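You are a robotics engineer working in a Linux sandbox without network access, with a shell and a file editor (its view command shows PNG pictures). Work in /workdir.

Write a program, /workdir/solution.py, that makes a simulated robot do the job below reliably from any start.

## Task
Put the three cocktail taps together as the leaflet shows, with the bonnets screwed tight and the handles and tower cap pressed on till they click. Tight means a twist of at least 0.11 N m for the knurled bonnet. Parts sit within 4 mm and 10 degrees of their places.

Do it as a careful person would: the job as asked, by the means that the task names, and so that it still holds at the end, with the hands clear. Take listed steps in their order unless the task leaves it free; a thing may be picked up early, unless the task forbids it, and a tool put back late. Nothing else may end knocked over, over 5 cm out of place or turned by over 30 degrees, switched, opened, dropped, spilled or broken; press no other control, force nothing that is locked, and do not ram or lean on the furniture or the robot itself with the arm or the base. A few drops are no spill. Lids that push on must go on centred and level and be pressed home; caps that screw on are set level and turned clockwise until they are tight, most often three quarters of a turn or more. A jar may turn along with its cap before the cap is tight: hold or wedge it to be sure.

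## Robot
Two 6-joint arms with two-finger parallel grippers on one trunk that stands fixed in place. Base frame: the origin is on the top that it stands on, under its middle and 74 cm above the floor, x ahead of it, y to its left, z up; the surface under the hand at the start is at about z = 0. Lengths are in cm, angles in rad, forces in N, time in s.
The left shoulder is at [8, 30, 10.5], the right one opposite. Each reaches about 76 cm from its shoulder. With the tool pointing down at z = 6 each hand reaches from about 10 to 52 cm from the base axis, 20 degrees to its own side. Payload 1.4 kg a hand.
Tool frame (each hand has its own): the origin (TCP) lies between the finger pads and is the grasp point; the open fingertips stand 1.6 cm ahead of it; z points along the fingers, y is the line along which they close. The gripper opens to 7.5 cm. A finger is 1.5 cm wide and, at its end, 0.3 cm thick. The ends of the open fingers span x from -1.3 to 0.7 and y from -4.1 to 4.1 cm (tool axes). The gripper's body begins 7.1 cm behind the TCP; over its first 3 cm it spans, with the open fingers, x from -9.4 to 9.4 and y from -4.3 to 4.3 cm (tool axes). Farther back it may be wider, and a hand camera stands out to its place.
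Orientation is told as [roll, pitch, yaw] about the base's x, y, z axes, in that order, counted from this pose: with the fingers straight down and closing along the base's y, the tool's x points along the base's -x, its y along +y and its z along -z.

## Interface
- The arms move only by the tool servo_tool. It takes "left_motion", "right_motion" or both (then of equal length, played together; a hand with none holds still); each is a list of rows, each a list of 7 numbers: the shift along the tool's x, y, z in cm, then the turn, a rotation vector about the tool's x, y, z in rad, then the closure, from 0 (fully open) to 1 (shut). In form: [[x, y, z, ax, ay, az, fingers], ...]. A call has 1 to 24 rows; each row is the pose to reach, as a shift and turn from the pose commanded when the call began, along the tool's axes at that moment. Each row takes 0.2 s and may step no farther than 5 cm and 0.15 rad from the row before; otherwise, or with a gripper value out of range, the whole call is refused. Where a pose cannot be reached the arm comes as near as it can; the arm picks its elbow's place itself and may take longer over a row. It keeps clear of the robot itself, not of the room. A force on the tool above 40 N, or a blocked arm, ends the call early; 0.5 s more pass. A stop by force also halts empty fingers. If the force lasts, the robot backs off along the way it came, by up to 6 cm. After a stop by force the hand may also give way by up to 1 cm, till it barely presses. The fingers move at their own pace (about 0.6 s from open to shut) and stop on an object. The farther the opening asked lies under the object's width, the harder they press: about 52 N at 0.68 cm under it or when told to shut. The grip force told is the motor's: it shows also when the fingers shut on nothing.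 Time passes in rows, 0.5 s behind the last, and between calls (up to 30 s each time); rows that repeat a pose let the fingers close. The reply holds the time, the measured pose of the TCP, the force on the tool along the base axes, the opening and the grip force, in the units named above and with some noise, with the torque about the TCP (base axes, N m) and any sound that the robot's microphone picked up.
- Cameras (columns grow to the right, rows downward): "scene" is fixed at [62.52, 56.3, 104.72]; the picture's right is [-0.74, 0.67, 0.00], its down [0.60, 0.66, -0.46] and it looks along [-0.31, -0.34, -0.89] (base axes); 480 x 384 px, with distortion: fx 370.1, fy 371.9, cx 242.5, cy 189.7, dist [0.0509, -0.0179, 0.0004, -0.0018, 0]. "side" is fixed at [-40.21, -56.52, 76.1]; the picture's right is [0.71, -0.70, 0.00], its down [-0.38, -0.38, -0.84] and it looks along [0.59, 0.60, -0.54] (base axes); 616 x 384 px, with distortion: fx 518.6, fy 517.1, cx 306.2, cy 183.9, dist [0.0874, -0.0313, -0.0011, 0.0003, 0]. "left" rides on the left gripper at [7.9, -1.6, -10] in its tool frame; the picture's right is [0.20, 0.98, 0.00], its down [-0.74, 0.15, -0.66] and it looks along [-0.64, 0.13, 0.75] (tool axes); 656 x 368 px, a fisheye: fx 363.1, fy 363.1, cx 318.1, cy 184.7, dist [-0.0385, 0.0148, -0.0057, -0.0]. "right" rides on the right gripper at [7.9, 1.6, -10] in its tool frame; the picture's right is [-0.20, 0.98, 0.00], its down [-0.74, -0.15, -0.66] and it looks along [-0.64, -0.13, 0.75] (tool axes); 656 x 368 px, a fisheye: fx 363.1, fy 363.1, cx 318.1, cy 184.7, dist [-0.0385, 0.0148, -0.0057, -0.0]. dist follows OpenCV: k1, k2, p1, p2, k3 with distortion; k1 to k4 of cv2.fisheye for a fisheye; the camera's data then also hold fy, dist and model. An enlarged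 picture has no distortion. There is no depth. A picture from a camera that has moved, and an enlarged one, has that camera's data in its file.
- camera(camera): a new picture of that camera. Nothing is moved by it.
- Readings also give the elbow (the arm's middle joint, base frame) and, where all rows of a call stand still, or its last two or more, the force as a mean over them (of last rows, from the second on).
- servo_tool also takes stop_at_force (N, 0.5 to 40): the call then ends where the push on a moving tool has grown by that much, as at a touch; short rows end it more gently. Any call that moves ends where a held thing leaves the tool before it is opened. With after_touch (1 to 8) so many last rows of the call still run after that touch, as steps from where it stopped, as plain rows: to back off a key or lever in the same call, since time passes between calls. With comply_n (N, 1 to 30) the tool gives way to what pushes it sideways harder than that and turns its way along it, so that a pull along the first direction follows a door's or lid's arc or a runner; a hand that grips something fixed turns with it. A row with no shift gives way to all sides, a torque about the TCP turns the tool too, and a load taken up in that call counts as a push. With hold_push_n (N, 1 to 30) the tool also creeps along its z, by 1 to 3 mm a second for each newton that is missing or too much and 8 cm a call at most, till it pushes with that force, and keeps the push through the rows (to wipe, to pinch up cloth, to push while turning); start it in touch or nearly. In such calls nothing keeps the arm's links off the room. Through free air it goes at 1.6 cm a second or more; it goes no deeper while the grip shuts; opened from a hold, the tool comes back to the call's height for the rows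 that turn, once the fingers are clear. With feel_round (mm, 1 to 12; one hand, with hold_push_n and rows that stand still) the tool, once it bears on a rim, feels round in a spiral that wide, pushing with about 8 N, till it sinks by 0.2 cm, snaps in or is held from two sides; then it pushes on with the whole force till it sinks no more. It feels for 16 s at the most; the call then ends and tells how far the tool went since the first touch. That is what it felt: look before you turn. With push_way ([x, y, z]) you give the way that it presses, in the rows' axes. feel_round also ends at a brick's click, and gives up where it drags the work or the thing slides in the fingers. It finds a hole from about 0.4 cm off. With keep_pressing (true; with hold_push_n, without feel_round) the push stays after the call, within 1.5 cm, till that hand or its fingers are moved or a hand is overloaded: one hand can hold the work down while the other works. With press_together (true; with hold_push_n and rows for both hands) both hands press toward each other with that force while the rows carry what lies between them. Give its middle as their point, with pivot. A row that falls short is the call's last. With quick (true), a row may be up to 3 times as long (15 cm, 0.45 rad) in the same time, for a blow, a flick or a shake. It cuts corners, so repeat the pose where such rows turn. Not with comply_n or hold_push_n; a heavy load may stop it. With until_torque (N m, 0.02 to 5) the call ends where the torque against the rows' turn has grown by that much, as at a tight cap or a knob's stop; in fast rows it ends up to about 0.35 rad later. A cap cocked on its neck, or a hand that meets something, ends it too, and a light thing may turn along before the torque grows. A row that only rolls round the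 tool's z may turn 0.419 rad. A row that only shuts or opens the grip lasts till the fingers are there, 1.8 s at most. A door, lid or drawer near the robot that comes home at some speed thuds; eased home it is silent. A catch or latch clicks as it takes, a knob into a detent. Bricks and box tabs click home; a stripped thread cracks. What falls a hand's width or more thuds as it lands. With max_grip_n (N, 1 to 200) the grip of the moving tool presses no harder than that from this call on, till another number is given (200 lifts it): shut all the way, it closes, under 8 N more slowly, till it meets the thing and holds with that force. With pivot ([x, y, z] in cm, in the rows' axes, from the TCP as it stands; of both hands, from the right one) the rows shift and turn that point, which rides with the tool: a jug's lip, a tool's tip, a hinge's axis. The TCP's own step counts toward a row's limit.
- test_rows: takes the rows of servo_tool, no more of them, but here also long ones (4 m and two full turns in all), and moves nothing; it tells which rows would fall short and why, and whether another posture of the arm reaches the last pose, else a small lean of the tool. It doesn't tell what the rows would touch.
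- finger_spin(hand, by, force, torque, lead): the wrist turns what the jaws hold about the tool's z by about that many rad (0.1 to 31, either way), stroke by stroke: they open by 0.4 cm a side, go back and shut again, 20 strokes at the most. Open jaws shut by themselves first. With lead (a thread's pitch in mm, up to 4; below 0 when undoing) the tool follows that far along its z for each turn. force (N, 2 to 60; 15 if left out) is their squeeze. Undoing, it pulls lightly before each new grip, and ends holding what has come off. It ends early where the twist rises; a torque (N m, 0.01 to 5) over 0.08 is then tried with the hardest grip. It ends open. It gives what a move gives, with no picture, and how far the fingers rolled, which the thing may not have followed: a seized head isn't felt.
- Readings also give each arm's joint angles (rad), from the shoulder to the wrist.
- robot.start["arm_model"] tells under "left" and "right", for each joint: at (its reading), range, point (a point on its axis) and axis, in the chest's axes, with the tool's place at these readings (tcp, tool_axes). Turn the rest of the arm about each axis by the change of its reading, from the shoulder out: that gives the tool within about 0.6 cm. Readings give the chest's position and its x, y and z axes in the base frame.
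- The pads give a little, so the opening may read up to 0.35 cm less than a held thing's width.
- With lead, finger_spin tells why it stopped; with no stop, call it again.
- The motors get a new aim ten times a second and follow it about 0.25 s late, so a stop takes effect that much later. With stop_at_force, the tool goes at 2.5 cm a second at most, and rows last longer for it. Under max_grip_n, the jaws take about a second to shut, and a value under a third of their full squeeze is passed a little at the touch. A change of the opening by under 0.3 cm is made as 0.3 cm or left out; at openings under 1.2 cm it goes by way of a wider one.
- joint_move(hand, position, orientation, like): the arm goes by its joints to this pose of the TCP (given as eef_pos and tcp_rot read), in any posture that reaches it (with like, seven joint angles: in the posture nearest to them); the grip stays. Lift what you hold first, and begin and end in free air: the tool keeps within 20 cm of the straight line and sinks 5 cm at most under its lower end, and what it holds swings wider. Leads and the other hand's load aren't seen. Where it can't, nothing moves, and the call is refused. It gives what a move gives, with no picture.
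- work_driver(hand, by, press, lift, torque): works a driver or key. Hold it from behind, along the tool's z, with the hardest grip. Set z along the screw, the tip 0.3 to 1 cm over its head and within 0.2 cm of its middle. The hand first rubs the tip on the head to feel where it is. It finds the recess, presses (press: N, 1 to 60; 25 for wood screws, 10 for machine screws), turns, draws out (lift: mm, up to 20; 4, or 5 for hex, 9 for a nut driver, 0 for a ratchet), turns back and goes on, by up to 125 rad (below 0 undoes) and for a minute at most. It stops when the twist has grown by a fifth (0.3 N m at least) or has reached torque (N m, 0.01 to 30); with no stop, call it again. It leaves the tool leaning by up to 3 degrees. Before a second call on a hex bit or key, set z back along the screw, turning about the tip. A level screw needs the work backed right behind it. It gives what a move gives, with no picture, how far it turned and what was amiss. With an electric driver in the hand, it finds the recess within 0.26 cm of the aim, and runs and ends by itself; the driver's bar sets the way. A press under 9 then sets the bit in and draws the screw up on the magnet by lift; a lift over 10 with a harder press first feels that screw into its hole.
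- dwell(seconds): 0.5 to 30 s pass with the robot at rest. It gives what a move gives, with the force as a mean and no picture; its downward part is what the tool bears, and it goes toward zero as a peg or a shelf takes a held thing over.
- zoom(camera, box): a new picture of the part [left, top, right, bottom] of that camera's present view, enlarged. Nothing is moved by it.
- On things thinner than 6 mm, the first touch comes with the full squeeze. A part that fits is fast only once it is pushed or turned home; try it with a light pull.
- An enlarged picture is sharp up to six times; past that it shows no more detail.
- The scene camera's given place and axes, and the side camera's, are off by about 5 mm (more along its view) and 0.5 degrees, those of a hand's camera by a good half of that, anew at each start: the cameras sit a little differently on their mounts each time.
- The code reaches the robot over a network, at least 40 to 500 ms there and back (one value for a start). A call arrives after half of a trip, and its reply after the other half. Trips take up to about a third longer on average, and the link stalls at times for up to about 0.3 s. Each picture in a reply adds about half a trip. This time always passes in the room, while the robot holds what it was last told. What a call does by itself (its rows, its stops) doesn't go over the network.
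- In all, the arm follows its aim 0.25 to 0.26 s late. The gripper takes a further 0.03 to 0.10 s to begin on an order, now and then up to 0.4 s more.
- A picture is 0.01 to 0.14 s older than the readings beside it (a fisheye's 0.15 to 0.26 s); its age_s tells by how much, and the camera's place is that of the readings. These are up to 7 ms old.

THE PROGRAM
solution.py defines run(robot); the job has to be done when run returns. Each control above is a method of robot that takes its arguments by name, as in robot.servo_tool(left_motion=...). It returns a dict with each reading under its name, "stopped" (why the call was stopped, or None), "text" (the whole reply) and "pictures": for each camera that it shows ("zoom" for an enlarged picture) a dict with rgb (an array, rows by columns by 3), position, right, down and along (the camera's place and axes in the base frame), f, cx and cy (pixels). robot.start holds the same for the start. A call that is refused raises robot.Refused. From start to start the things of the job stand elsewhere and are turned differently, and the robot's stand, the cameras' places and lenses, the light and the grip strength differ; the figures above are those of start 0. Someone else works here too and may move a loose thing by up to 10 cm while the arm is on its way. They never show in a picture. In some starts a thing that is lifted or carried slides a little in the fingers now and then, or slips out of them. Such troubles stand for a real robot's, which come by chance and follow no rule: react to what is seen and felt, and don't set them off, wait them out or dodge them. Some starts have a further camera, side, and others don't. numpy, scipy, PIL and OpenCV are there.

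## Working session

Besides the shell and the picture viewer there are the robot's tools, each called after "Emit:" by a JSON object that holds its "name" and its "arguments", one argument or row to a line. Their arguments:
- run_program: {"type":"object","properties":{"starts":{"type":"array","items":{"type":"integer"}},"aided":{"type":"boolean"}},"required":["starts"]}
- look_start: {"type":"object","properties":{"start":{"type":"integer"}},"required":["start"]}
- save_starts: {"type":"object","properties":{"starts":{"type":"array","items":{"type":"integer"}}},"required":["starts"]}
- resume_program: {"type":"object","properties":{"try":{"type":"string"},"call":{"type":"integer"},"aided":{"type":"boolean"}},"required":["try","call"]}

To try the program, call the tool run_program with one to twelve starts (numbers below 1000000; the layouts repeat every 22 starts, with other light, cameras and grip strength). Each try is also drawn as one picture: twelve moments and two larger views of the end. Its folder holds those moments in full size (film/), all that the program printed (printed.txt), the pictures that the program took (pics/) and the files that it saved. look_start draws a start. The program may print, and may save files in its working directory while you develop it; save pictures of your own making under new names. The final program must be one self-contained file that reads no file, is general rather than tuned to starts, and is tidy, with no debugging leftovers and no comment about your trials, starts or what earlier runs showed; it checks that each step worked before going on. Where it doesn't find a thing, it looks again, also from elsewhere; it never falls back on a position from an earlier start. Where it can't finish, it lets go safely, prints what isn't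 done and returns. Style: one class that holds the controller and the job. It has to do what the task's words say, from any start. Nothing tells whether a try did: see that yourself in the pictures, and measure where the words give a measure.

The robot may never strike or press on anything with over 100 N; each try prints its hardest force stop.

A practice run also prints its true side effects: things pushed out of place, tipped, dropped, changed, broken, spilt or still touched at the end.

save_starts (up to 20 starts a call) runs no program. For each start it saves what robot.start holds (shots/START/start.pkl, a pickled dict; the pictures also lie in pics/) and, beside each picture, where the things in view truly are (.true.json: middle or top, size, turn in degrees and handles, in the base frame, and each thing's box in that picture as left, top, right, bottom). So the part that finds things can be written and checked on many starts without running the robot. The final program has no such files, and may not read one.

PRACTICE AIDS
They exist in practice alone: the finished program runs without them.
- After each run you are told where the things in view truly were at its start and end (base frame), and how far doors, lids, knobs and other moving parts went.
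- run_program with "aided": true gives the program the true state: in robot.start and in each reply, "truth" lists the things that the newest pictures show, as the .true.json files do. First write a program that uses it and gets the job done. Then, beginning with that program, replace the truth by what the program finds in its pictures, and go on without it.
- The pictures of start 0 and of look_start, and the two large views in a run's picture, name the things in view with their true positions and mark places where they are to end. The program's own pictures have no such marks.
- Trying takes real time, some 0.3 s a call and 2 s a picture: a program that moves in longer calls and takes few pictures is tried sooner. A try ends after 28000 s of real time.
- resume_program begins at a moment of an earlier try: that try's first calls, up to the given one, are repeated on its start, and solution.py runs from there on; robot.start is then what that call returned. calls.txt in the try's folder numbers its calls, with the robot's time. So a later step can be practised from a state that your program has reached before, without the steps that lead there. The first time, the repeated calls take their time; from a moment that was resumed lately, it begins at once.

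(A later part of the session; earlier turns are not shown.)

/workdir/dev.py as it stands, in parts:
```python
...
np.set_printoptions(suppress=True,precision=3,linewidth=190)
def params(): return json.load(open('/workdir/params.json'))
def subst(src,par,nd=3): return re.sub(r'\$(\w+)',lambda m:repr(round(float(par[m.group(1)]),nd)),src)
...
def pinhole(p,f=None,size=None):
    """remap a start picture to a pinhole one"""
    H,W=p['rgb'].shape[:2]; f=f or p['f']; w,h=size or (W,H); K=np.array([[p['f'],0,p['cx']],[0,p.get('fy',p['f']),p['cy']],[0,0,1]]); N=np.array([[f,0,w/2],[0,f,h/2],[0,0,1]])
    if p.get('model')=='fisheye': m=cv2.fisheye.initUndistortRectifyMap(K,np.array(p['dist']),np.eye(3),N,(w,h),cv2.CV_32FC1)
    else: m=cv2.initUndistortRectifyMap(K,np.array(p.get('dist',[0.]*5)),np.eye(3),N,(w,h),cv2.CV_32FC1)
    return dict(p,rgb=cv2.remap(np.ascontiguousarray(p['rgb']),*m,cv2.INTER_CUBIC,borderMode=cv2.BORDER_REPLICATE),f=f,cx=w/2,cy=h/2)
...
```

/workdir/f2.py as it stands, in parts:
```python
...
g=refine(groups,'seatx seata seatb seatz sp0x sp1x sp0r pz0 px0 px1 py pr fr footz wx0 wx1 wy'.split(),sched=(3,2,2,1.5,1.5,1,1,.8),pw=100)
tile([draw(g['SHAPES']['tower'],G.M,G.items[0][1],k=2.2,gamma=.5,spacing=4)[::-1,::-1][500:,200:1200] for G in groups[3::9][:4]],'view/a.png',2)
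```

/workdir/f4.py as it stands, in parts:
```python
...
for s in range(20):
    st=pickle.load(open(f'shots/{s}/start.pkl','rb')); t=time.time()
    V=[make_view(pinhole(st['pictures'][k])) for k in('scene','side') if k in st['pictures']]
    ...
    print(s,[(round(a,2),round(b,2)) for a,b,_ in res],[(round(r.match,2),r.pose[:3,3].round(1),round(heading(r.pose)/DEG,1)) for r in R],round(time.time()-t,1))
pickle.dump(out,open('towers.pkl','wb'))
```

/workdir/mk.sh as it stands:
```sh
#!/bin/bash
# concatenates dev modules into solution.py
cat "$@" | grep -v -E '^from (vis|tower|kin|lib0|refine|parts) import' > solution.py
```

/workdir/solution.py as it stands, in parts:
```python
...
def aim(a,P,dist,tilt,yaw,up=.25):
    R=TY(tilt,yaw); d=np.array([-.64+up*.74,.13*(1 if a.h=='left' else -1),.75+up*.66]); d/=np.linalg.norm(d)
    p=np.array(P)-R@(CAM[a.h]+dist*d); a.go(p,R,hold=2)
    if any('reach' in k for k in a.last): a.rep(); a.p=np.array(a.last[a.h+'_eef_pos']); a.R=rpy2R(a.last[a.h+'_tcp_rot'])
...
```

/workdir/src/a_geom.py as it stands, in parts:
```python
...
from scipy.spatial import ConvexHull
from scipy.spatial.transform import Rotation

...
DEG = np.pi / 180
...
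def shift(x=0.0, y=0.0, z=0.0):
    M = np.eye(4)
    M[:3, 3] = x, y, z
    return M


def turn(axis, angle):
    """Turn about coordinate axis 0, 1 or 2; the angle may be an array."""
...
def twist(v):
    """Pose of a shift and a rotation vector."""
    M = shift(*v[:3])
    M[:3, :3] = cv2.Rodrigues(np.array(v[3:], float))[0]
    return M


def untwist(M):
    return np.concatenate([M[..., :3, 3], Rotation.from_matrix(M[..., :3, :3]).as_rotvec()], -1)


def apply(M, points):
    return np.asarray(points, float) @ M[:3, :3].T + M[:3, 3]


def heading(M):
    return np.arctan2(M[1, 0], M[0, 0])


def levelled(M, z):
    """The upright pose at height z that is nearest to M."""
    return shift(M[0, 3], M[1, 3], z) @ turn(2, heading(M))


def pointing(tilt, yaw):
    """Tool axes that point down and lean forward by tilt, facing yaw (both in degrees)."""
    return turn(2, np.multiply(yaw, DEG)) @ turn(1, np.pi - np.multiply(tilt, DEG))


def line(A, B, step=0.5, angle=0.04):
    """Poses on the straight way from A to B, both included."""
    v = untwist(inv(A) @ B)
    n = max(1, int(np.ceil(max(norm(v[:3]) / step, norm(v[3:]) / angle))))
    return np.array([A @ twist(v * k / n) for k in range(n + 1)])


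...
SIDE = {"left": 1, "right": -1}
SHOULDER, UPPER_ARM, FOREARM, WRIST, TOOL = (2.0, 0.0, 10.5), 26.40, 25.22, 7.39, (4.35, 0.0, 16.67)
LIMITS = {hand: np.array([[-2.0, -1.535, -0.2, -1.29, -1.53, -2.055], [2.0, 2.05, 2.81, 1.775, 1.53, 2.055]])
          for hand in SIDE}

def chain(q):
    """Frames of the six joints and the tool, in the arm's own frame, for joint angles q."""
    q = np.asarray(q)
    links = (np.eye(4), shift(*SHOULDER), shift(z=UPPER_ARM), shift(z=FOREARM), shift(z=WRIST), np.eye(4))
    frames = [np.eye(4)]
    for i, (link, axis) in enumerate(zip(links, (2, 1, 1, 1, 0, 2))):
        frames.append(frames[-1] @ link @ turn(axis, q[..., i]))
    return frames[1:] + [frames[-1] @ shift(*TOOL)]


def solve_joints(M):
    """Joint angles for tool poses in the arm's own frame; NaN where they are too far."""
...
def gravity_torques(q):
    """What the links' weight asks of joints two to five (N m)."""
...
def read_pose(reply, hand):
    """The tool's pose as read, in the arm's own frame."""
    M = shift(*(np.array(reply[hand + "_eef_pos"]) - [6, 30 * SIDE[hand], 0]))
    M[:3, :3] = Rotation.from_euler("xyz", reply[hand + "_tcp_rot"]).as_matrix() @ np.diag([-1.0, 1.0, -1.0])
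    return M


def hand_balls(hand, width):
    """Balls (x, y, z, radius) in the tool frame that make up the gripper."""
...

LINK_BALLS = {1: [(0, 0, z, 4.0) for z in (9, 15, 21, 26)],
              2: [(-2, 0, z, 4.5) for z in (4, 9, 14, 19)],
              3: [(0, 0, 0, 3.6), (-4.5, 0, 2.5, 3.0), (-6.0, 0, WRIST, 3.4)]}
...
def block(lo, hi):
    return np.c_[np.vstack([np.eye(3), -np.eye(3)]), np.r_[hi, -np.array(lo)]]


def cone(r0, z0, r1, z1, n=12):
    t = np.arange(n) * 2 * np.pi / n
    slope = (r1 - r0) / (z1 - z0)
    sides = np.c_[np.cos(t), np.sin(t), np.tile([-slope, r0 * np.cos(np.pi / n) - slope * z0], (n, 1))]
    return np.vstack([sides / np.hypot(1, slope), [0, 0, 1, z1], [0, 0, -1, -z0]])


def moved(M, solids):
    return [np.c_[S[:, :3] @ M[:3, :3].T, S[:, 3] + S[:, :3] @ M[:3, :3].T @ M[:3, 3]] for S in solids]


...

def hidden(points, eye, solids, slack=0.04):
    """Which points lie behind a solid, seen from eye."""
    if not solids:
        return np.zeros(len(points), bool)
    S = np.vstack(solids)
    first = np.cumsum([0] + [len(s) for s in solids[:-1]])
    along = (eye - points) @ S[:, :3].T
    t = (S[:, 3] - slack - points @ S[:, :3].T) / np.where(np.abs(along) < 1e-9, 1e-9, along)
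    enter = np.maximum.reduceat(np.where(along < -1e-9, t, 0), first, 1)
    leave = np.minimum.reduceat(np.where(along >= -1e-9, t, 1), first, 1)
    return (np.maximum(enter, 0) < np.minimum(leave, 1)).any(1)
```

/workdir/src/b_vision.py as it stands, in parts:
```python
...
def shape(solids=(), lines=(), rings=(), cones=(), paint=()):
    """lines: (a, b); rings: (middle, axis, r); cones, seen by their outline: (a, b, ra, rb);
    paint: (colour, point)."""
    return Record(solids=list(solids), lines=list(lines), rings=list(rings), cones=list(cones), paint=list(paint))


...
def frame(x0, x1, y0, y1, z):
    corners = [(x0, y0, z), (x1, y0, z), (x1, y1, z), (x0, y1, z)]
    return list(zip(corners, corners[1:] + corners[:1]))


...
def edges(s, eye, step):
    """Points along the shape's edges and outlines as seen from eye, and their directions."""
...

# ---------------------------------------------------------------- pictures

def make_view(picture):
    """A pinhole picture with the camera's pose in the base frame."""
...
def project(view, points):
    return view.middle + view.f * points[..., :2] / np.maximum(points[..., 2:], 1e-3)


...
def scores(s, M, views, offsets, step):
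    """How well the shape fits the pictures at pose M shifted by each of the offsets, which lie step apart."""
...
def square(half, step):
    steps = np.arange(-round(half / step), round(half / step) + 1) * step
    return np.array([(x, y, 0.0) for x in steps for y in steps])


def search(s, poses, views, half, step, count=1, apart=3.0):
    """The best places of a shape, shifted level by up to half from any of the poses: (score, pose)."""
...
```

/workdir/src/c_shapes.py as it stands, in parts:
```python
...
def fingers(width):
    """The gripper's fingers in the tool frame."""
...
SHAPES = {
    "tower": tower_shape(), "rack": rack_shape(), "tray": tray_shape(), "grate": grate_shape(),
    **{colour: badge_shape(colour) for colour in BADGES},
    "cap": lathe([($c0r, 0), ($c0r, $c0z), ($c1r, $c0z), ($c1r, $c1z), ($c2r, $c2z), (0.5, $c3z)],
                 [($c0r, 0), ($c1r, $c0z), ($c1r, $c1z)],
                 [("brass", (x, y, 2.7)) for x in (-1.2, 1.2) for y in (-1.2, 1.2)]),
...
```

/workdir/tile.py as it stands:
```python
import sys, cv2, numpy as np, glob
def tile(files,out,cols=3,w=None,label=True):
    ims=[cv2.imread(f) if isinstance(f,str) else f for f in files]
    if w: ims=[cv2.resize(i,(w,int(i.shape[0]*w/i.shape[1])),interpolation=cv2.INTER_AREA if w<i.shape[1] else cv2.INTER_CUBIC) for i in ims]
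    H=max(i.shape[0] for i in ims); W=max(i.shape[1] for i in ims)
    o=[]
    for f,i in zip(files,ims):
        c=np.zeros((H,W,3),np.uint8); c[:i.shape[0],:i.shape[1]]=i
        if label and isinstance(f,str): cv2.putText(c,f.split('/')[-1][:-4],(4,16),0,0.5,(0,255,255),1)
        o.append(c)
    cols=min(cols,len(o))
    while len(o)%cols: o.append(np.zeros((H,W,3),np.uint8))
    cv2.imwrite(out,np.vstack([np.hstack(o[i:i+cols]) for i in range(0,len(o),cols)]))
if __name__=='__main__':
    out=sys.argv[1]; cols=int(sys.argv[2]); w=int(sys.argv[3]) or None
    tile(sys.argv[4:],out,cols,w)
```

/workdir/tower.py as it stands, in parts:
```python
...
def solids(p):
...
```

```bash
cd /workdir; cat > f5.py <<'EOF'
from dev import *
W=pickle.load(open('towers.pkl','rb')); ims=[]
for s in (0,2,9,16,13,18):
    st=pickle.load(open(f'shots/{s}/start.pkl','rb')); k=max(('scene','side'),key=lambda k:-st['pictures'][k]['along'][2]); v=make_view(pinhole(st['pictures'][k]))
    xs=np.arange(40,-70,-.2); ys=np.arange(75,-65,-.2); P=np.stack([*np.meshgrid(xs,ys,indexing='ij'),np.zeros((len(xs),len(ys)))],-1)
    im=cv2.remap(v.rgb,project(v,apply(inv(v.pose)@W[s],P)).astype(np.float32),None,cv2.INTER_LINEAR); im=(255*(im[:,:,::-1]/255)**.7).astype(np.uint8).copy()
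    for x in range(-60,41,10):
        for y in range(-60,71,10): cv2.circle(im,(int((75-y)*5),int((40-x)*5)),2,(0,0,255) if x*y==0 else (0,255,255),-1)
    for b in ((0,0,0),(6,30,0),(6,-30,0)): p=apply(inv(W[s]),b); cv2.circle(im,(int((75-p[1])*5),int((40-p[0])*5)),30,(255,0,0),1)
    cv2.putText(im,str(s),(5,20),0,.7,(0,255,0),2); ims.append(im)
tile(ims,'view/a.png',3,640)
for s in range(20):
    st=pickle.load(open(f'shots/{s}/start.pkl','rb')); T=json.load(open(f'shots/{s}/pics/000_scene.true.json')); T=T if isinstance(T,list) else T['things']
    o=str(s)
    for t in T:
        n=t['name'].split()[-1] if 'negroni' not in t['name'] else 'rack'
        if n in('tray','grate','cap','rack','bush','bonnet'):
            p=apply(inv(W[s]),t['centre']); o+=f" {n[:2]}({p[0]:.0f},{p[1]:.0f}"+(f",{t['yaw']+90-heading(W[s])/DEG:.0f})" if n in('tray','grate','rack') else ')')
    print(o)
EOF
python3 f5.py
```

```text
0 tr(-19,28,-6) gr(-3,28,-3) ra(5,-27,4) bu(-29,-5) bu(-28,-15) bu(-27,-29) ca(7,20) bo(-10,-26) bo(-25,-33)
1 tr(-14,32,-2) gr(4,30,-13) ra(-2,-28,2) bu(-26,-8) bu(-18,-18) bu(-14,-26) ca(10,9) bo(-23,-15) bo(-24,-32)
2 tr(-18,23,-34) gr(-1,31,-3) ra(6,-27,0) bu(-14,-19) bu(-21,-19) bu(-5,-40) ca(9,23) bo(-10,-18) bo(-23,-32)
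3 tr(-15,32,-11) gr(1,33,8) ra(-2,-33,-5) bu(-24,-4) bu(-17,-26) bu(-14,-39) ca(9,15) bo(-5,-19) bo(-24,-25)
4 tr(-15,29,-4) gr(-0,34,8) ra(0,-30,-3) bu(-14,-16) bu(-13,-29) bu(-13,-40) ca(10,23) bo(-28,-12) bo(-18,-22)
5 tr(-16,31,17) gr(-1,28,0) ra(4,-32,-9) bu(-13,-18) bu(-20,-27) bu(-23,-31) ca(7,20) bo(-9,-29) bo(-27,-25)
6 tr(-16,32,-17) gr(-1,30,-7) ra(2,-33,-9) bu(-10,-24) bu(-27,-23) bu(-14,-39) ca(9,24) bo(-23,-18) bo(-22,-36)
7 tr(-12,34,-1) gr(-1,29,-2) ra(0,-28,21) bu(-24,-7) bu(-25,-15) bu(-20,-40) ca(8,20) bo(-22,-24) bo(-15,-32)
8 tr(-18,28,5) gr(-5,32,8) ra(2,-33,32) bu(-26,-11) bu(-26,-22) bu(-22,-33) ca(8,22) bo(-23,-17) bo(-20,-26)
9 tr(-22,29,2) gr(-7,29,17) ra(9,-25,344) bu(-29,-4) bu(-16,-30) bu(-8,-23) ca(7,21) bo(-8,-28) bo(-25,-27)
10 tr(-19,22,-23) gr(-2,32,6) ra(3,-26,2) bu(-17,-21) bu(-19,-29) bu(-4,-41) ca(10,24) bo(-26,-10) bo(-10,-27)
11 tr(-14,31,10) gr(-1,29,0) ra(-3,-30,-11) bu(-27,-8) bu(-19,-30) bu(-25,-33) ca(9,24) bo(-22,-19) bo(-29,-18)
12 tr(-16,29,-13) gr(-1,27,-3) ra(8,-28,-17) bu(-17,-19) bu(-11,-21) bu(-17,-38) ca(8,24) bo(-24,-16) bo(-25,-33)
13 tr(-16,32,-13) gr(-2,29,-3) ra(6,-28,23) bu(-24,-13) bu(-16,-31) bu(-12,-37) ca(8,20) bo(-28,-15) bo(-23,-31)
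14 tr(-16,35,1) gr(-2,34,1) ra(1,-26,-16) bu(-26,-7) bu(-14,-15) bu(-22,-36) ca(8,23) bo(-26,-13) bo(-23,-21)
15 tr(-18,30,-1) gr(-4,30,-12) ra(6,-29,-16) bu(-21,-19) bu(-21,-26) bu(-11,-35) ca(8,22) bo(-29,-19) bo(-7,-25)
16 tr(-22,28,26) gr(-4,28,344) ra(1,-26,359) bu(-19,-16) bu(-24,-28) bu(-13,-40) ca(8,18) bo(-27,-11) bo(-28,-23)
17 tr(-17,31,17) gr(-3,28,-2) ra(7,-30,-12) bu(-23,-8) bu(-22,-23) bu(-25,-33) ca(8,19) bo(-29,-16) bo(-10,-22)
18 tr(-17,32,13) gr(2,33,20) ra(-2,-30,17) bu(-28,-8) bu(-28,-26) bu(-21,-29) ca(7,16) bo(-23,-10) bo(-21,-35)
19 tr(-20,31,-11) gr(-4,29,-9) ra(2,-29,-13) bu(-14,-18) bu(-12,-27) bu(-14,-44) ca(8,18) bo(-25,-13) bo(-21,-21)
```

View /workdir/view/a.png

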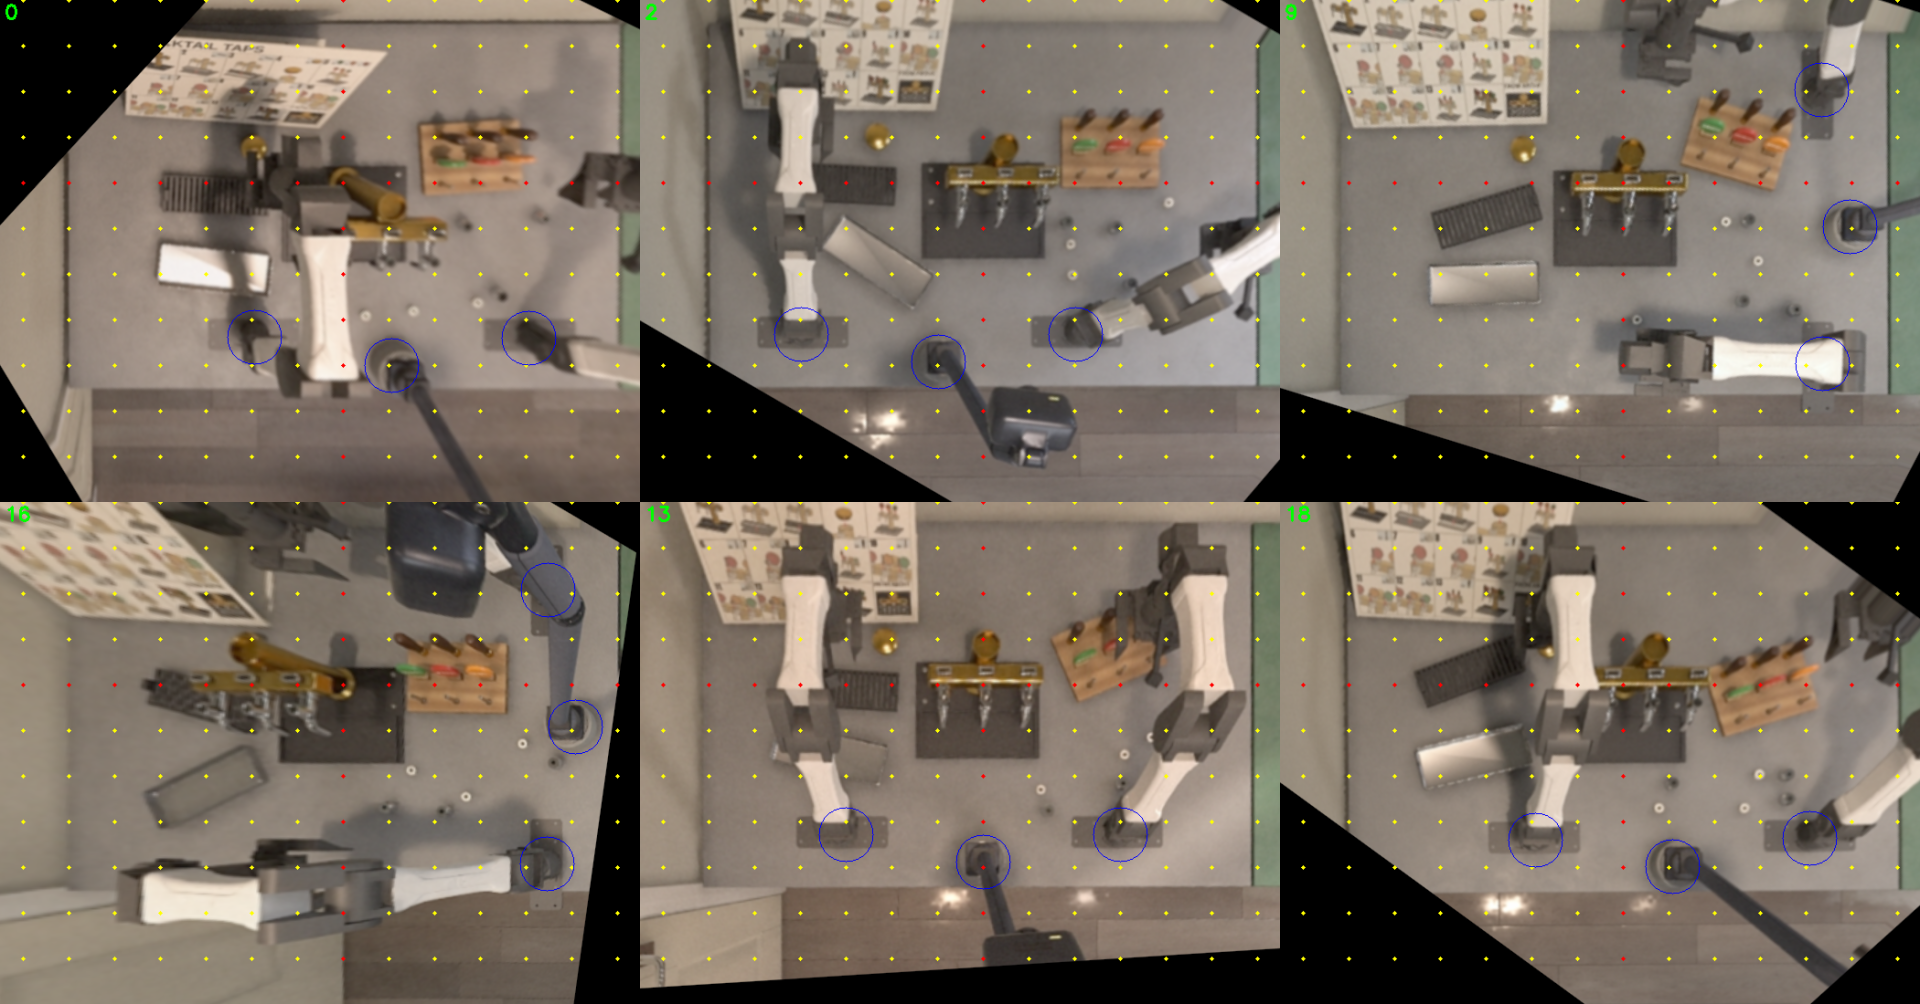

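```bash
cd /workdir; cat > src/d_motion.py <<'EOF'


class Setback(Exception):
    """A step did not go as planned and has to be tried anew."""


class TapAssembly:
    """The controller of the two arms and the job."""

    def __init__(self, robot):
        self.robot = robot
        self.reply = robot.start
        self.random = np.random.default_rng(0)
        self.sounds = []
        self.stand = np.eye(4)      # the robot's base frame in the world
        self.things = []
        self.room = []
        self.arms = [Record(hand=hand, aim=read_pose(robot.start, hand), width=7.5, squeeze=None, held=None,
                            lens=robot.start["pictures"][hand], mount=np.eye(4), flaws=np.zeros(15), sights=[])
                     for hand in SIDE]
        for arm in self.arms:
            arm.camera = inv(self.footing(arm) @ arm.aim) @ make_view(arm.lens).pose

    # ------------------------------------------------------------ where the arms truly are

    @staticmethod
    def footing(arm):
        return shift(6, 30 * SIDE[arm.hand])

    def foot(self, arm, flaws):
        return self.stand @ self.footing(arm) @ twist(flaws[:6])

    @staticmethod
    def bend(q, flaws):
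        """How far the joints truly stand from their readings: offsets, and sag under the links' weight."""
        return np.r_[0, flaws[6:11]] + gravity_torques(q) @ (np.eye(4, 6, 1) * flaws[11:, None])

    def frames(self, arm, q, flaws=None):
        flaws = arm.flaws if flaws is None else flaws
        foot = self.foot(arm, flaws)
        return [foot @ F for F in chain(q + self.bend(q, flaws))]

    def joints(self, arm):
        return solve_joints(read_pose(self.reply, arm.hand))

    def tool(self, arm):
        return self.frames(arm, self.joints(arm))[6]

    def joints_for(self, arm, poses):
        """The readings at which the tool truly stands at these poses."""
        true = q = solve_joints(inv(self.foot(arm, arm.flaws)) @ poses)
        for _ in range(2):
            q = true - self.bend(q, arm.flaws)
        return q

    def learn(self, arm, view, seen, truly, doubt):
        """Refits the arm's flaws, given that a thing that truly stands at a pose, within doubt, was seen."""
        cover = inv(seen.info + np.diag([0.01] * 3 + [1.0] * 3)) + np.diag(np.square(doubt))
        arm.sights.append((view.joints, inv(self.frames(arm, view.joints)[6]) @ seen.pose, inv(truly),
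                           inv(np.linalg.cholesky(cover))))
        q, in_tool, back, weight = (np.array(v) for v in zip(*arm.sights))

        def misfit(flaws):
            off = weight @ untwist(back @ self.frames(arm, q, flaws)[6] @ in_tool)[..., None]
            return np.r_[off.ravel(), (flaws - USUAL_FLAWS) / FLAW_SPREAD]

        arm.flaws = least_squares(misfit, arm.flaws, x_scale=FLAW_SPREAD, loss="soft_l1", f_scale=2, max_nfev=20).x

    # ------------------------------------------------------------ keeping clear

    def balls(self, arm, q, width, load=None):
        """Middles (posture, ball, xyz) and radii of the balls that make up an arm and its load."""
        F = self.frames(arm, q)
        groups = [(6, hand_balls(arm.hand, width))] + [(i, np.array(b)) for i, b in LINK_BALLS.items()]
        if load is not None:
            points = apply(load.grip, edges(SHAPES[load.kind], 50 * X, 1.3)[0])
            groups.append((6, np.c_[points, np.full(len(points), 0.1)]))
        middles = [b[:, :3] @ np.swapaxes(F[i][:, :3, :3], 1, 2) + F[i][:, None, :3, 3] for i, b in groups]
        return np.concatenate(middles, 1), np.concatenate([b[:, 3] for _, b in groups])

    def clearance(self, arm, q, width, load=None, but=(), finesse=1.0, alone=False):
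        """The least gap between the arm and anything else in each posture, joint limits included.
        The fingers' gap counts finesse times."""
        gap = np.nan_to_num(50 * np.minimum(q - LIMITS[0], LIMITS[1] - q).min(1), nan=-9.0)
        ok = gap > 0
        if not ok.any():
            return gap
        middles, radii = self.balls(arm, q[ok], width, load)
        far = middles[..., 2].copy()
        for S in self.room:
            far = np.minimum(far, (middles @ S[:, :3].T - S[:, 3]).max(2))
        for thing in self.things:
            if thing is arm.held or any(thing is b for b in but):
                continue
            local = apply(inv(thing.pose), middles)
            lo, hi = BOUNDS[thing.kind]
            near = np.maximum(lo - local, local - hi).max(2) < radii + 3
            if near.any():
                far[near] = np.minimum(far[near], distance(local[near], SHAPES[thing.kind].solids))
        for other in self.arms:
            if other is not arm and not alone:
                their, sizes = self.balls(other, self.joints(other)[None], other.width, other.held)
                near = np.maximum(their[0].min(0) - middles, middles - their[0].max(0)).max(2) < 12
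                far[near] = np.minimum(far[near], (cdist(middles[near], their[0]) - sizes - 2).min(1, initial=99))
        far -= radii
        far[:, :FINGER_BALLS] *= finesse
        upper = np.flatnonzero(radii == LINK_BALLS[1][0][3])
        hand = middles[:, FINGER_BALLS:upper[0], None] - middles[:, None, upper]
        own = (norm(hand, axis=3) - radii[FINGER_BALLS:upper[0], None] - radii[upper]).min((1, 2))
        gap[ok] = np.minimum(np.minimum(gap[ok], far.min(1)), own)
        return gap

    def route(self, arm, start, goal):
        """Postures between which the arm goes freely from start to goal."""
        ends = np.array([start, goal])
        slack = self.clearance(arm, ends, arm.width, arm.held) - 0.15

        def furthest(a, b):
            q = np.linspace(a, b, 2 + int(norm((b - a) * LEVERS) / 1.5))
            away = norm((q[:, None] - ends) * LEVERS, axis=2)
            blocked = self.clearance(arm, q, arm.width, arm.held) < np.minimum((slack + 0.12 * away).min(1), 2.2)
            return (q[max(blocked.argmax() - 2, 0)], False) if blocked.any() else (b, True)

        def grow(tree, target):
            i = norm((np.array([node[-1] for node in tree]) - target) * LEVERS, axis=1).argmin()
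            q, there = furthest(tree[i][-1], target)
            tree.append(tree[i] + [q])
            return there

        if furthest(start, goal)[1]:
            return [start, goal]
        trees = [[start]], [[goal]]
        for n in range(900):
            ours, theirs = trees[n % 2], trees[1 - n % 2]
            middle = start + self.random.random() * (goal - start)
            grow(ours, np.clip(middle + self.random.normal(size=6) * min(0.2 + n / 200, 0.9), *LIMITS))
            if grow(theirs, ours[-1][-1]):
                break
        else:
            raise Setback("no free way for the %s arm" % arm.hand)
        path = trees[0][-1] + trees[1][-1][-2::-1]
        for _ in range(2):
            dense = [q for a, b in zip(path, path[1:]) for q in np.linspace(a, b, 3, endpoint=False)] + [path[-1]]
            path, i = [dense[0]], 0
            while i < len(dense) - 1:
                i = next((j for j in range(len(dense) - 1, i + 1, -1) if furthest(dense[i], dense[j])[1]), i + 1)
                path.append(dense[i])
            path.reverse()
        return path

    # ------------------------------------------------------------ moving

    def call(self, name, **arguments):
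        reply = getattr(self.robot, name)(**arguments)
        self.reply = {**self.reply, **reply}
        self.sounds += [str(v) for k, v in reply.items() if "sound" in k or "hear" in k]
        return reply

    def play(self, arm, poses, **options):
        """Sends poses in the arm's own frame as rows. Gives why the arm stopped short, if it did."""
        closure = 1 - (arm.width if arm.squeeze is None else arm.squeeze) / 7.5
        for i in range(0, len(poses), 22):
            rows = [[*map(float, untwist(inv(arm.aim) @ P)), float(closure)] for P in poses[i:i + 22]]
            reply = self.call("servo_tool", **{arm.hand + "_motion": rows}, **options)
            arm.aim = poses[i:i + 22][-1]
            stop = reply["stopped"] or next((k for k in reply if "out of reach" in k), None)
            if stop:
                arm.aim = read_pose(reply, arm.hand)
                return stop
        return None

    def travel(self, arm, goal):
        """Goes to a posture by a free way."""
        path = self.route(arm, self.joints(arm), goal)
        self.swing(arm, path)

    def swing(self, arm, path):
        q = np.vstack([np.linspace(a, b, 2 + int(norm((b - a) * LEVERS) / 0.3)) for a, b in zip(path, path[1:])])
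        poses = chain(q)[6]
        steps = untwist(inv(poses[:-1]) @ poses[1:])
        way = np.r_[0, np.maximum(norm(steps[:, :3], axis=1) / 3.0, norm(steps[:, 3:], axis=1) / 0.11).cumsum()]
        marks = np.linspace(0, way[-1], 2 + int(way[-1]))[1:]
        rows = list(poses[np.searchsorted(way, marks - 1e-9)])
        stop = self.play(arm, rows + rows[-1:] * 2)
        if stop:
            raise Setback("the %s arm stopped on its way: %s" % (arm.hand, stop))

    def slide(self, arm, goal, step=1.0, rest=2, **options):
        """Moves the tool straight to a pose in the world. Gives why it stopped short, if it did."""
        q = self.joints_for(arm, goal)
        if not ((q > LIMITS[0] - 0.005) & (q < LIMITS[1] + 0.005)).all():
            raise Setback("a pose is out of the %s arm's reach" % arm.hand)
        rows = list(line(arm.aim, chain(q)[6], step, 0.06)[1:])
        return self.play(arm, rows + rows[-1:] * rest, **options)

    def open_to(self, arm, width):
        if arm.squeeze is not None or abs(width - arm.width) > 0.05:
            arm.width, arm.squeeze = width, None
            self.play(arm, [arm.aim] * 2)
EOF
cat > src/e_look.py <<'EOF'

    # ------------------------------------------------------------ looking

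    def snap(self, arm, point, half):
        """An enlarged picture by the arm's camera that takes in half a width about a point in the world."""
        x, y, z = apply(inv(self.tool(arm) @ arm.mount @ arm.camera), point)
        lens, r = arm.lens, np.hypot(x, y)
        angle = np.arctan2(r, z)
        angle *= 1 + sum(k * angle ** (2 * i + 2) for i, k in enumerate(lens["dist"]))
        size = np.array(lens["rgb"].shape[1::-1])
        middle = np.clip(np.array([lens["cx"], lens["cy"]]) + lens["f"] * angle * np.array([x, y]) / r, 45, size - 45)
        reach = np.minimum(max(45, lens["f"] * np.arctan2(half, np.hypot(r, z))), np.minimum(middle, size - middle))
        reply = self.call("zoom", camera=arm.hand, box=[float(v) for v in np.r_[middle - reach, middle + reach]])
        view = make_view(reply["pictures"]["zoom"])
        view.arm, view.joints, view.width = arm, self.joints(arm), self.reply[arm.hand + "_width"]
        view.in_tool = inv(self.footing(arm) @ read_pose(self.reply, arm.hand)) @ view.pose
        return view

    def situate(self, view, but=()):
        """Sets a view into the world as it is known now, with all that may hide something in it."""
        view.screens = [S for thing in self.things if not any(thing is b for b in but)
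                        for S in moved(self.pose_of(thing), SHAPES[thing.kind].solids)]
        if view.arm:
            tool = self.frames(view.arm, view.joints)[6]
            view.pose = tool @ view.arm.mount @ view.in_tool
            view.screens += moved(tool, fingers(view.width).solids)
        return view

    def pose_of(self, thing):
        return next((self.tool(arm) @ thing.grip for arm in self.arms if arm.held is thing), thing.pose)

    def fixed_views(self):
        """Undistorted pictures of the cameras that stand in the room, posed in the base frame."""
        views = []
        for name in ("scene", "side"):
            if name in self.robot.start["pictures"]:
                size = self.robot.start["pictures"][name]["rgb"].shape[1::-1]
                views.append(make_view(self.call("zoom", camera=name, box=[0, 0, *size])["pictures"]["zoom"]))
                views[-1].arm = None
        return views

    def viewpoints(self, arm, point, distances, gap=3.0):
        """Free postures from which the arm's camera has a point before it, and where the camera then is."""
        ray = arm.camera[:3, 2] - 0.15 * arm.camera[:3, 1]
        poses = np.array([shift(*point) @ pointing(tilt, yaw) @ shift(*(-arm.camera[:3, 3] - far * ray / norm(ray)))
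                          for tilt in range(-20, 61, 10) for yaw in range(0, 360, 15) for far in distances])
        q = self.joints_for(arm, poses)
        ok = self.clearance(arm, q, arm.width, arm.held, alone=True) > gap
        return q[ok], (poses[ok] @ arm.camera)[:, :3, 3]

    def parking(self, arm):
        return np.array([0.35 * SIDE[arm.hand], -0.55, 1.55, 1.55, 0.0, 0.0])

    def use(self, arm):
        """Takes the other arm out of the way."""
        for other in self.arms:
            if other is not arm and np.abs(self.joints(other) - self.parking(other)).max() > 0.1:
                self.travel(other, self.parking(other))

    def find_tower(self):
        """Sets the world frame on the tower, as the fixed cameras show it. Gives their views."""
        views, tower = self.fixed_views(), SHAPES["tower"]
        poses = [shift(x, y) @ turn(2, a * DEG) for x in (25, 55) for y in (-30, 0, 30) for a in range(0, 360, 12)]
        close = [search(tower, [M @ turn(2, a * DEG) for a in range(-9, 10, 3)], views, 2.5, 0.5)[0]
                 for _, M in search(tower, poses, views, 15, 1.5, 4, 6)]
        M = max(close, key=lambda found: found[0])[1]
        seen = [fit(tower, M, [view], [1, 1, 0.7, 0.01, 0.01, 0.03], (3, 2, 1, 0.8)) for view in views]
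        if max(s.match for s in seen) < 0.5:
            raise Setback("the tower was not found")
        for view, s in zip(views, seen):
            view.pose = inv(s.pose) @ view.pose
        self.stand = inv(levelled(max(seen, key=lambda s: s.match).pose, 0))
        self.things = [Record(kind="tower", pose=np.eye(4), rack=None)]
        self.room = [np.array([[-1.0, 0, 0, -TABLE[1][0]]]), np.array([[0, -1.0, 0, -TABLE[1][1]]])] \
            + moved(self.stand, [cone(4.5, 0, 4.5, 12), cone(3, 0, 3, 120)]
                    + [S for y in (30, -30) for S in moved(shift(6, y), [cone(5.5, 0, 5.5, 14.5)])])
        return views

    def gauge_camera(self, arm):
        """Finds how the camera sits on its mount, from its own fingers."""
        for _ in range(3):
            view = self.snap(arm, apply(self.tool(arm), (0, 0, -0.8)), 7)
            view.pose = view.in_tool
            seen = fit(fingers(view.width), np.eye(4), [view], [0.3] * 3 + [0.005] * 3, (16, 10, 6, 3, 1.5, 0.8),
                       arm.camera)
            if seen.match > 0.7:
                arm.mount = inv(seen.pose)
                return
            self.swing(arm, [self.joints(arm), self.joints(arm) - [0, 0, 0, 0.15, 0, 0]])
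        raise Setback("the %s hand's camera does not show its fingers" % arm.hand)

    def sight_tower(self, arm):
        """Takes a picture of the whole tower and learns the arm's flaws from it."""
        tower, pivot = SHAPES["tower"], shift(-7, 0, 10)
        view = self.situate(self.snap(arm, pivot[:3, 3], 22), self.things[:1])
        ray = pivot[:3, 3] - view.pose[:3, 3]
        ray /= norm(ray)
        across = np.cross(ray, Z) / norm(np.cross(ray, Z))
        offsets = square(6, 0.6) @ [across, np.cross(ray, across), ray]
        starts = []
        for roll, depth in product((-6, -3, 0, 3, 6), (-1.5, 0, 1.5)):
            M = pivot @ twist(np.r_[depth * ray, roll * DEG * ray]) @ inv(pivot)
            table = scores(tower, M, [view], offsets, 0.6)
            starts.append((table.max(), shift(*offsets[table.argmax()]) @ M))
        starts.sort(key=lambda s: -s[0])
        seen = max((fit(tower, M, [view], [2] * 3 + [0.1] * 3, (8, 5, 3, 2, 1.2, 0.8), pivot) for _, M in starts[:4]),
                   key=lambda s: s.match)
        if seen.match > 0.72:
            seen.pose = seen.pose @ pivot
            self.learn(arm, view, seen, pivot, [0.05] * 3 + [0.002] * 3)
        return seen.match > 0.72

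    def gauge_arm(self, arm):
        """Looks at the tower from postures that differ much, to learn where the hand truly is."""
        self.use(arm)
        q, eyes = self.viewpoints(arm, (-7, 0, 11), (28, 33, 38, 44), gap=5.5)
        q = q[(eyes[:, 2] > 22) & (self.clearance(arm, q, arm.width) > 4)]
        far = 200 - norm((q - self.joints(arm)) * LEVERS, axis=1)
        for n in range(min(8, len(q))):
            goal = q[far.argmax()]
            self.travel(arm, goal)
            self.sight_tower(arm)
            if len(arm.sights) >= 4:
                return
            far = np.minimum(far if n else np.inf, norm((q - goal) * [1, 1, 1, 1, 1, 0.5], axis=1))
        if len(arm.sights) < 2:
            raise Setback("the %s hand's camera does not find the tower" % arm.hand)
EOF
python3 - <<'EOF'
s=open('/workdir/src/a_geom.py').read()
i=s.index('LIMITS = {'); j=s.index('\n\n\ndef chain')
s=s[:i]+'''LIMITS = np.array([[-2.0, -1.535, 0.1, -1.29, -1.53, -2.055], [2.0, 2.05, 2.81, 1.775, 1.53, 2.055]])
LEVERS = np.array([45.0, 45.0, 35.0, 25.0, 20.0, 14.0])     # how far each joint's turn moves the hand
# An arm's flaws: shift and turn of its foot, offsets of joints two to six, sag of joints two to five per N m.
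USUAL_FLAWS = np.r_[[0.0] * 11, 0.06 * DEG, 0.12 * DEG, 0.4 * DEG, 0.5 * DEG]
FLAW_SPREAD = np.r_[1.5, 1.5, 0.8, 0.015, 0.015, 0.05, [0.04] * 5, 0.05 * DEG, 0.08 * DEG, 0.2 * DEG, 0.3 * DEG]'''+s[j:]
s=s.replace("LINK_BALLS = {1: [(0, 0, z, 4.0) for z in (9, 15, 21, 26)],","FINGER_BALLS = 36\nLINK_BALLS = {1: [(0, 0, z, 4.0) for z in (16, 21, 26)],")
s=s.replace("def hidden(points",'''def distance(points, solids):
    """How far each point is from the nearest solid, or a little less."""
    S = np.vstack(solids)
    first = np.cumsum([0] + [len(s) for s in solids[:-1]])
    return np.maximum.reduceat(points @ S[:, :3].T - S[:, 3], first, 1).min(1)


def hidden(points''')
s=s.replace("from scipy.spatial.transform","from scipy.spatial.distance import cdist\nfrom scipy.spatial.transform")
open('/workdir/src/a_geom.py','w').write(s)
s=open('/workdir/src/c_shapes.py').read()
s+='''BOUNDS = {kind: np.percentile(edges(s, 50 * X, 0.5)[0], (0, 100), axis=0) + [[-0.5], [0.5]] for kind, s in SHAPES.items()}
TABLE = np.array([[-38.0, -52.0], [33.0, 58.0]])       # the top about the tower; walls stand behind and to the left
'''
open('/workdir/src/c_shapes.py','w').write(s)
EOF
cat > devrun.py <<'EOF'

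import pickle,time,traceback
np.set_printoptions(suppress=True,precision=2,linewidth=200)
class Proxy:
    def __init__(s,r): s.r=r; s.start=r.start; s.Refused=r.Refused; s.log=[]; s.n=0
    def __getattr__(s,name):
        def f(**kw):
            r=getattr(s.r,name)(**kw); s.n+=1
            s.log.append((s.n,name,kw,{k:v for k,v in r.items() if k!='pictures'})); return r
        return f
_fit=fit; FITS=[]
def fit(s,M,views,spread,widths=(6,3,1.5,.8),pivot=np.eye(4)):
    r=_fit(s,M,views,spread,widths,pivot)
    FITS.append(dict(n=getattr(views[0],'n',None),s=s,M0=M,M=r.pose,match=r.match,count=r.count,C=views[0].pose.copy(),screens=views[0].screens,who=sys._getframe(1).f_code.co_name)); return r
import sys
class Dev(TapAssembly):
    def __init__(s,robot):
        s.px=Proxy(robot); s.out=open('log.txt','w'); s.snaps=[]; s.t0=time.time(); super().__init__(s.px)
    def say(s,*a):
        print(f"[{s.px.n} {s.reply['t']:.0f}s]",*[np.round(x,2) if isinstance(x,(float,np.floating)) else x for x in a],file=s.out); s.out.flush()
    def snap(s,arm,point,half):
        v=super().snap(arm,point,half); v.n=s.px.n
        s.snaps.append(dict(n=v.n,hand=arm.hand,joints=v.joints,in_tool=v.in_tool,width=v.width,mount=arm.mount,flaws=arm.flaws,stand=s.stand,held=arm.held and (arm.held.kind,arm.held.grip))); return v
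    def learn(s,arm,view,seen,truly,doubt):
        super().learn(arm,view,seen,truly,doubt); s.say('learn',arm.hand,seen.match,untwist(inv(truly)@seen.pose)*np.r_[1,1,1,[1/DEG]*3])
    def dump(s):
        arms=[{k:v for k,v in vars(a).items() if k!='lens'} for a in s.arms]
        pickle.dump(dict(log=s.px.log,fits=FITS,snaps=s.snaps,arms=arms,stand=s.stand,things=s.things),open('log.pkl','wb'))
    def checkpoint(s,tag):
        st={k:v for k,v in vars(s).items() if k not in('robot','px','out','snaps','t0','reply')}
        pickle.dump(st,open(f'state_{s.px.n}.pkl','wb')); s.say('checkpoint',tag,round(time.time()-s.t0))
def run(robot):
    d=Dev(robot)
    try: experiment(d)
    except Exception: d.say(traceback.format_exc()); print(traceback.format_exc()[-600:])
    d.dump(); print('calls',d.px.n,'real',round(time.time()-d.t0))
EOF
cat > build.py <<'EOF'
import sys,re,json,glob
par=json.load(open('/workdir/params.json'))
src=''.join(open(f).read() for f in sorted(glob.glob('/workdir/src/*.py')))
src=re.sub(r'\$(\w+)',lambda m:repr(round(float(par[m.group(1)]),2)),src)
for f in sys.argv[1:]: src+='\n'+open('/workdir/'+f).read()
open('/workdir/solution.py','w').write(src); compile(src,'solution.py','exec'); print(src.count('\n'),'lines')
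EOF
cat > x1.py <<'EOF'
def experiment(d):
    for arm in d.arms:
        arm.flaws=USUAL_FLAWS.copy(); q=d.joints(arm); g=d.parking(arm); d.swing(arm,[q,np.r_[q[0],g[1:]],g])
    n=d.px.n
    d.find_tower(); d.say('stand',untwist(inv(d.stand))); d.say([k for k in d.px.log[-1][3]])
    d.room.append(block((-99,-99,0),(99,99,9))); d.room.append(block((12,2,0),(40,56,31)))
    for arm in d.arms:
        d.gauge_camera(arm); d.say('mount',untwist(arm.mount)); d.gauge_arm(arm); d.say(arm.flaws*np.r_[1,1,1,[1/DEG]*12])
    d.checkpoint('gauged')
    arm=d.arms[1]
    P=shift(-10,0,27)@pointing(50,55); d.travel(arm,d.joints_for(arm,P))
    def rep(tag): 
        e=untwist(inv(arm.aim)@read_pose(d.reply,'right')); d.say(tag,(arm.aim[:3,:3]@e[:3]*10).round(1),(e[3:]/DEG).round(2),'dq',((d.joints(arm)-solve_joints(arm.aim))/DEG).round(2),d.reply['right_wrist_force'])
    rep('arrive')
    for i in range(6): d.call('dwell',seconds=.5); rep('dwell')
    for i in range(3): d.call('dwell',seconds=3); rep('dwell3')
    for dx in ((.1,0,0),(.2,0,0),(.1,0,0),(0,0,0),(0,.1,0),(0,.2,0),(0,.1,0),(0,0,0),(0,0,-.2),(0,0,-.4),(0,0,-.6),(0,0,-1),(0,0,-2),(0,0,-3),(0,0,0),(0,0,-3)):
        d.slide(arm,shift(*dx)@P,step=.3); rep(str(dx))
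    for f in (2,4,6):
        d.slide(arm,P); st=d.slide(arm,shift(z=-3)@P,step=.3,rest=0,stop_at_force=f); rep(f'force {f} {st}')
EOF
python3 build.py devrun.py x1.py
```

```text
927 lines
```

Emit:
{"name": "run_program", "arguments": {
  "starts": [6],
  "aided": true
}}

```text
start 6: the program ran to its end; ended at 8 s after 5 calls; force stops 0; side effects: none; picture: runs/010_start6/film.png
truly, at the start (base frame, cm): drip tray middle [22.4, 43.2, 1.1], turned -107.0 degrees; drip grate middle [37.2, 42.0, 1.6], turned -97.0 degrees; negroni badge middle [40.6, -21.6, 4.7], turned -99.0 degrees; valve lever middle [36.5, -13.9, 2.8], turned -99.0 degrees; nylon bush middle [29.1, -11.8, 0.5], turned -92.0 degrees; spritz badge middle [39.5, -28.5, 4.7], turned -99.0 degrees; valve lever middle [35.4, -20.8, 2.8], turned -99.0 degrees; nylon bush middle [12.0, -11.4, 0.5], turned -74.0 degrees; mojito badge middle [41.7, -14.7, 4.7], turned -99.0 degrees; valve lever middle [34.4, -27.7, 2.8], turned -99.0 degrees; nylon bush middle [24.8, -26.9, 0.5], turned -80.0 degrees; tower cap middle [48.1, 35.6, 1.5], turned -78.0 degrees; knurled bonnet middle [15.3, -6.5, 1.1], turned -101.0 degrees; tap handle middle [46.8, -15.5, 5.5], turned -99.0 degrees; knurled bonnet middle [17.1, -24.2, 1.1], turned -96.0 degrees; tap handle middle [45.7, -22.4, 5.5], turned -99.0 degrees
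truly, at the end (base frame, cm): drip tray middle [22.4, 43.2, 1.1], turned -107.0 degrees; drip grate middle [37.2, 42.0, 1.6], turned -97.0 degrees; negroni badge middle [40.6, -21.6, 4.7], turned -99.0 degrees; valve lever middle [36.5, -13.9, 2.8], turned -99.0 degrees; nylon bush middle [29.1, -11.8, 0.5], turned -92.0 degrees; spritz badge middle [39.5, -28.5, 4.7], turned -99.0 degrees; valve lever middle [35.4, -20.8, 2.8], turned -99.0 degrees; nylon bush middle [12.0, -11.4, 0.5], turned -74.0 degrees; mojito badge middle [41.7, -14.7, 4.7], turned -99.0 degrees; valve lever middle [34.4, -27.7, 2.8], turned -99.0 degrees; nylon bush middle [24.8, -26.9, 0.5], turned -80.0 degrees; tower cap middle [48.1, 35.6, 1.5], turned -78.0 degrees; knurled bonnet middle [15.3, -6.5, 1.1], turned -101.0 degrees; tap handle middle [46.8, -15.5, 5.5], turned -99.0 degrees; knurled bonnet middle [17.1, -24.2, 1.1], turned -96.0 degrees; tap handle middle [45.7, -22.4, 5.5], turned -99.0 degrees
Traceback (most recent call last):
  File "solution.py", line 904, in run
    try: experiment(d)
         ~~~~~~~~~~^^^
  File "solution.py", line 915, in experiment
    d.gauge_camera(arm); d.say('mount',untwist(arm.mount)); d.gauge_arm(arm); d.say(arm.flaws*np.r_[1,1,1,[1/DEG]*12])
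                                                            ~~~~~~~~~~~^^^^^
  File "solution.py", line 869, in gauge_arm
    raise Setback("the %s hand's camera does not find the tower" % arm.hand)
<run_path>.Setback: the left hand's camera does not find the tower

calls 5 real 8
```

```bash
cd /workdir; cat runs/010_start6/log.txt | head -5; cat >> dev.py <<'EOF'
def load_class():
    exec(subst(''.join(open(f).read() for f in sorted(glob.glob('/workdir/src/[d-z]*.py'))),params()),globals()); return TapAssembly
def lastrun(): return sorted(glob.glob('/workdir/runs/*'))[-1]
EOF
cat > g1.py <<'EOF'
from dev import *
C=load_class(); st=pickle.load(open('shots/6/start.pkl','rb')); L=pickle.load(open('runs/010_start6/log.pkl','rb'))
d=C(Record(start=st)); d.reply=L['log'][1][3]; d.stand=L['stand']; d.things=L['things']
d.room=[np.array([[-1.0, 0, 0, -33]]), np.array([[0, -1.0, 0, -58]])]+ moved(d.stand, [cone(4.5, 0, 4.5, 12), cone(3, 0, 3, 120)]+ [S for y in (30, -30) for S in moved(shift(6, y), [cone(5.5, 0, 5.5, 14.5)])])
for slab in (0,1):
  if slab: d.room.append(block((-99,-99,0),(99,99,9)))
  for arm in d.arms:
    print(d.joints(arm),d.tool(arm)[:3,3],d.clearance(arm,d.joints(arm)[None],7.5))
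    for gap in (1,2,3,4,5):
        q,e=d.viewpoints(arm,(-7,0,11),(28,33,38,44),gap); print(arm.hand,gap,len(q),(e[:,2]>22).sum())
EOF
python3 g1.py
```

```text
[4 6s] stand [38.61 11.7   0.    0.    0.    0.  ]
[4 6s] ['stopped', 'text', '1.02 times; it has an f, cx and cy of its own', 'truth']
[5 6s] mount [-0.07 -0.02 -0.04 -0.01 -0.    0.  ]
[5 6s] Traceback (most recent call last):
  File "solution.py", line 904, in run
[ 0.343 -0.549  1.55   1.551 -0.005 -0.002] [-14.501  24.862  24.21 ] [5.647]
left 1 32 14
left 2 21 7
left 3 12 5
left 4 8 5
left 5 1 1
[-0.35  -0.546  1.546  1.554 -0.001 -0.001] [-14.598 -48.278  24.26 ] [5.676]
right 1 77 28
right 2 61 20
right 3 45 15
right 4 35 14
right 5 31 12
[ 0.343 -0.549  1.55   1.551 -0.005 -0.002] [-14.501  24.862  24.21 ] [5.647]
left 1 29 14
left 2 18 7
left 3 10 5
left 4 7 5
left 5 1 1
[-0.35  -0.546  1.546  1.554 -0.001 -0.001] [-14.598 -48.278  24.26 ] [5.676]
right 1 59 28
right 2 45 20
right 3 32 15
right 4 27 14
right 5 21 12
```

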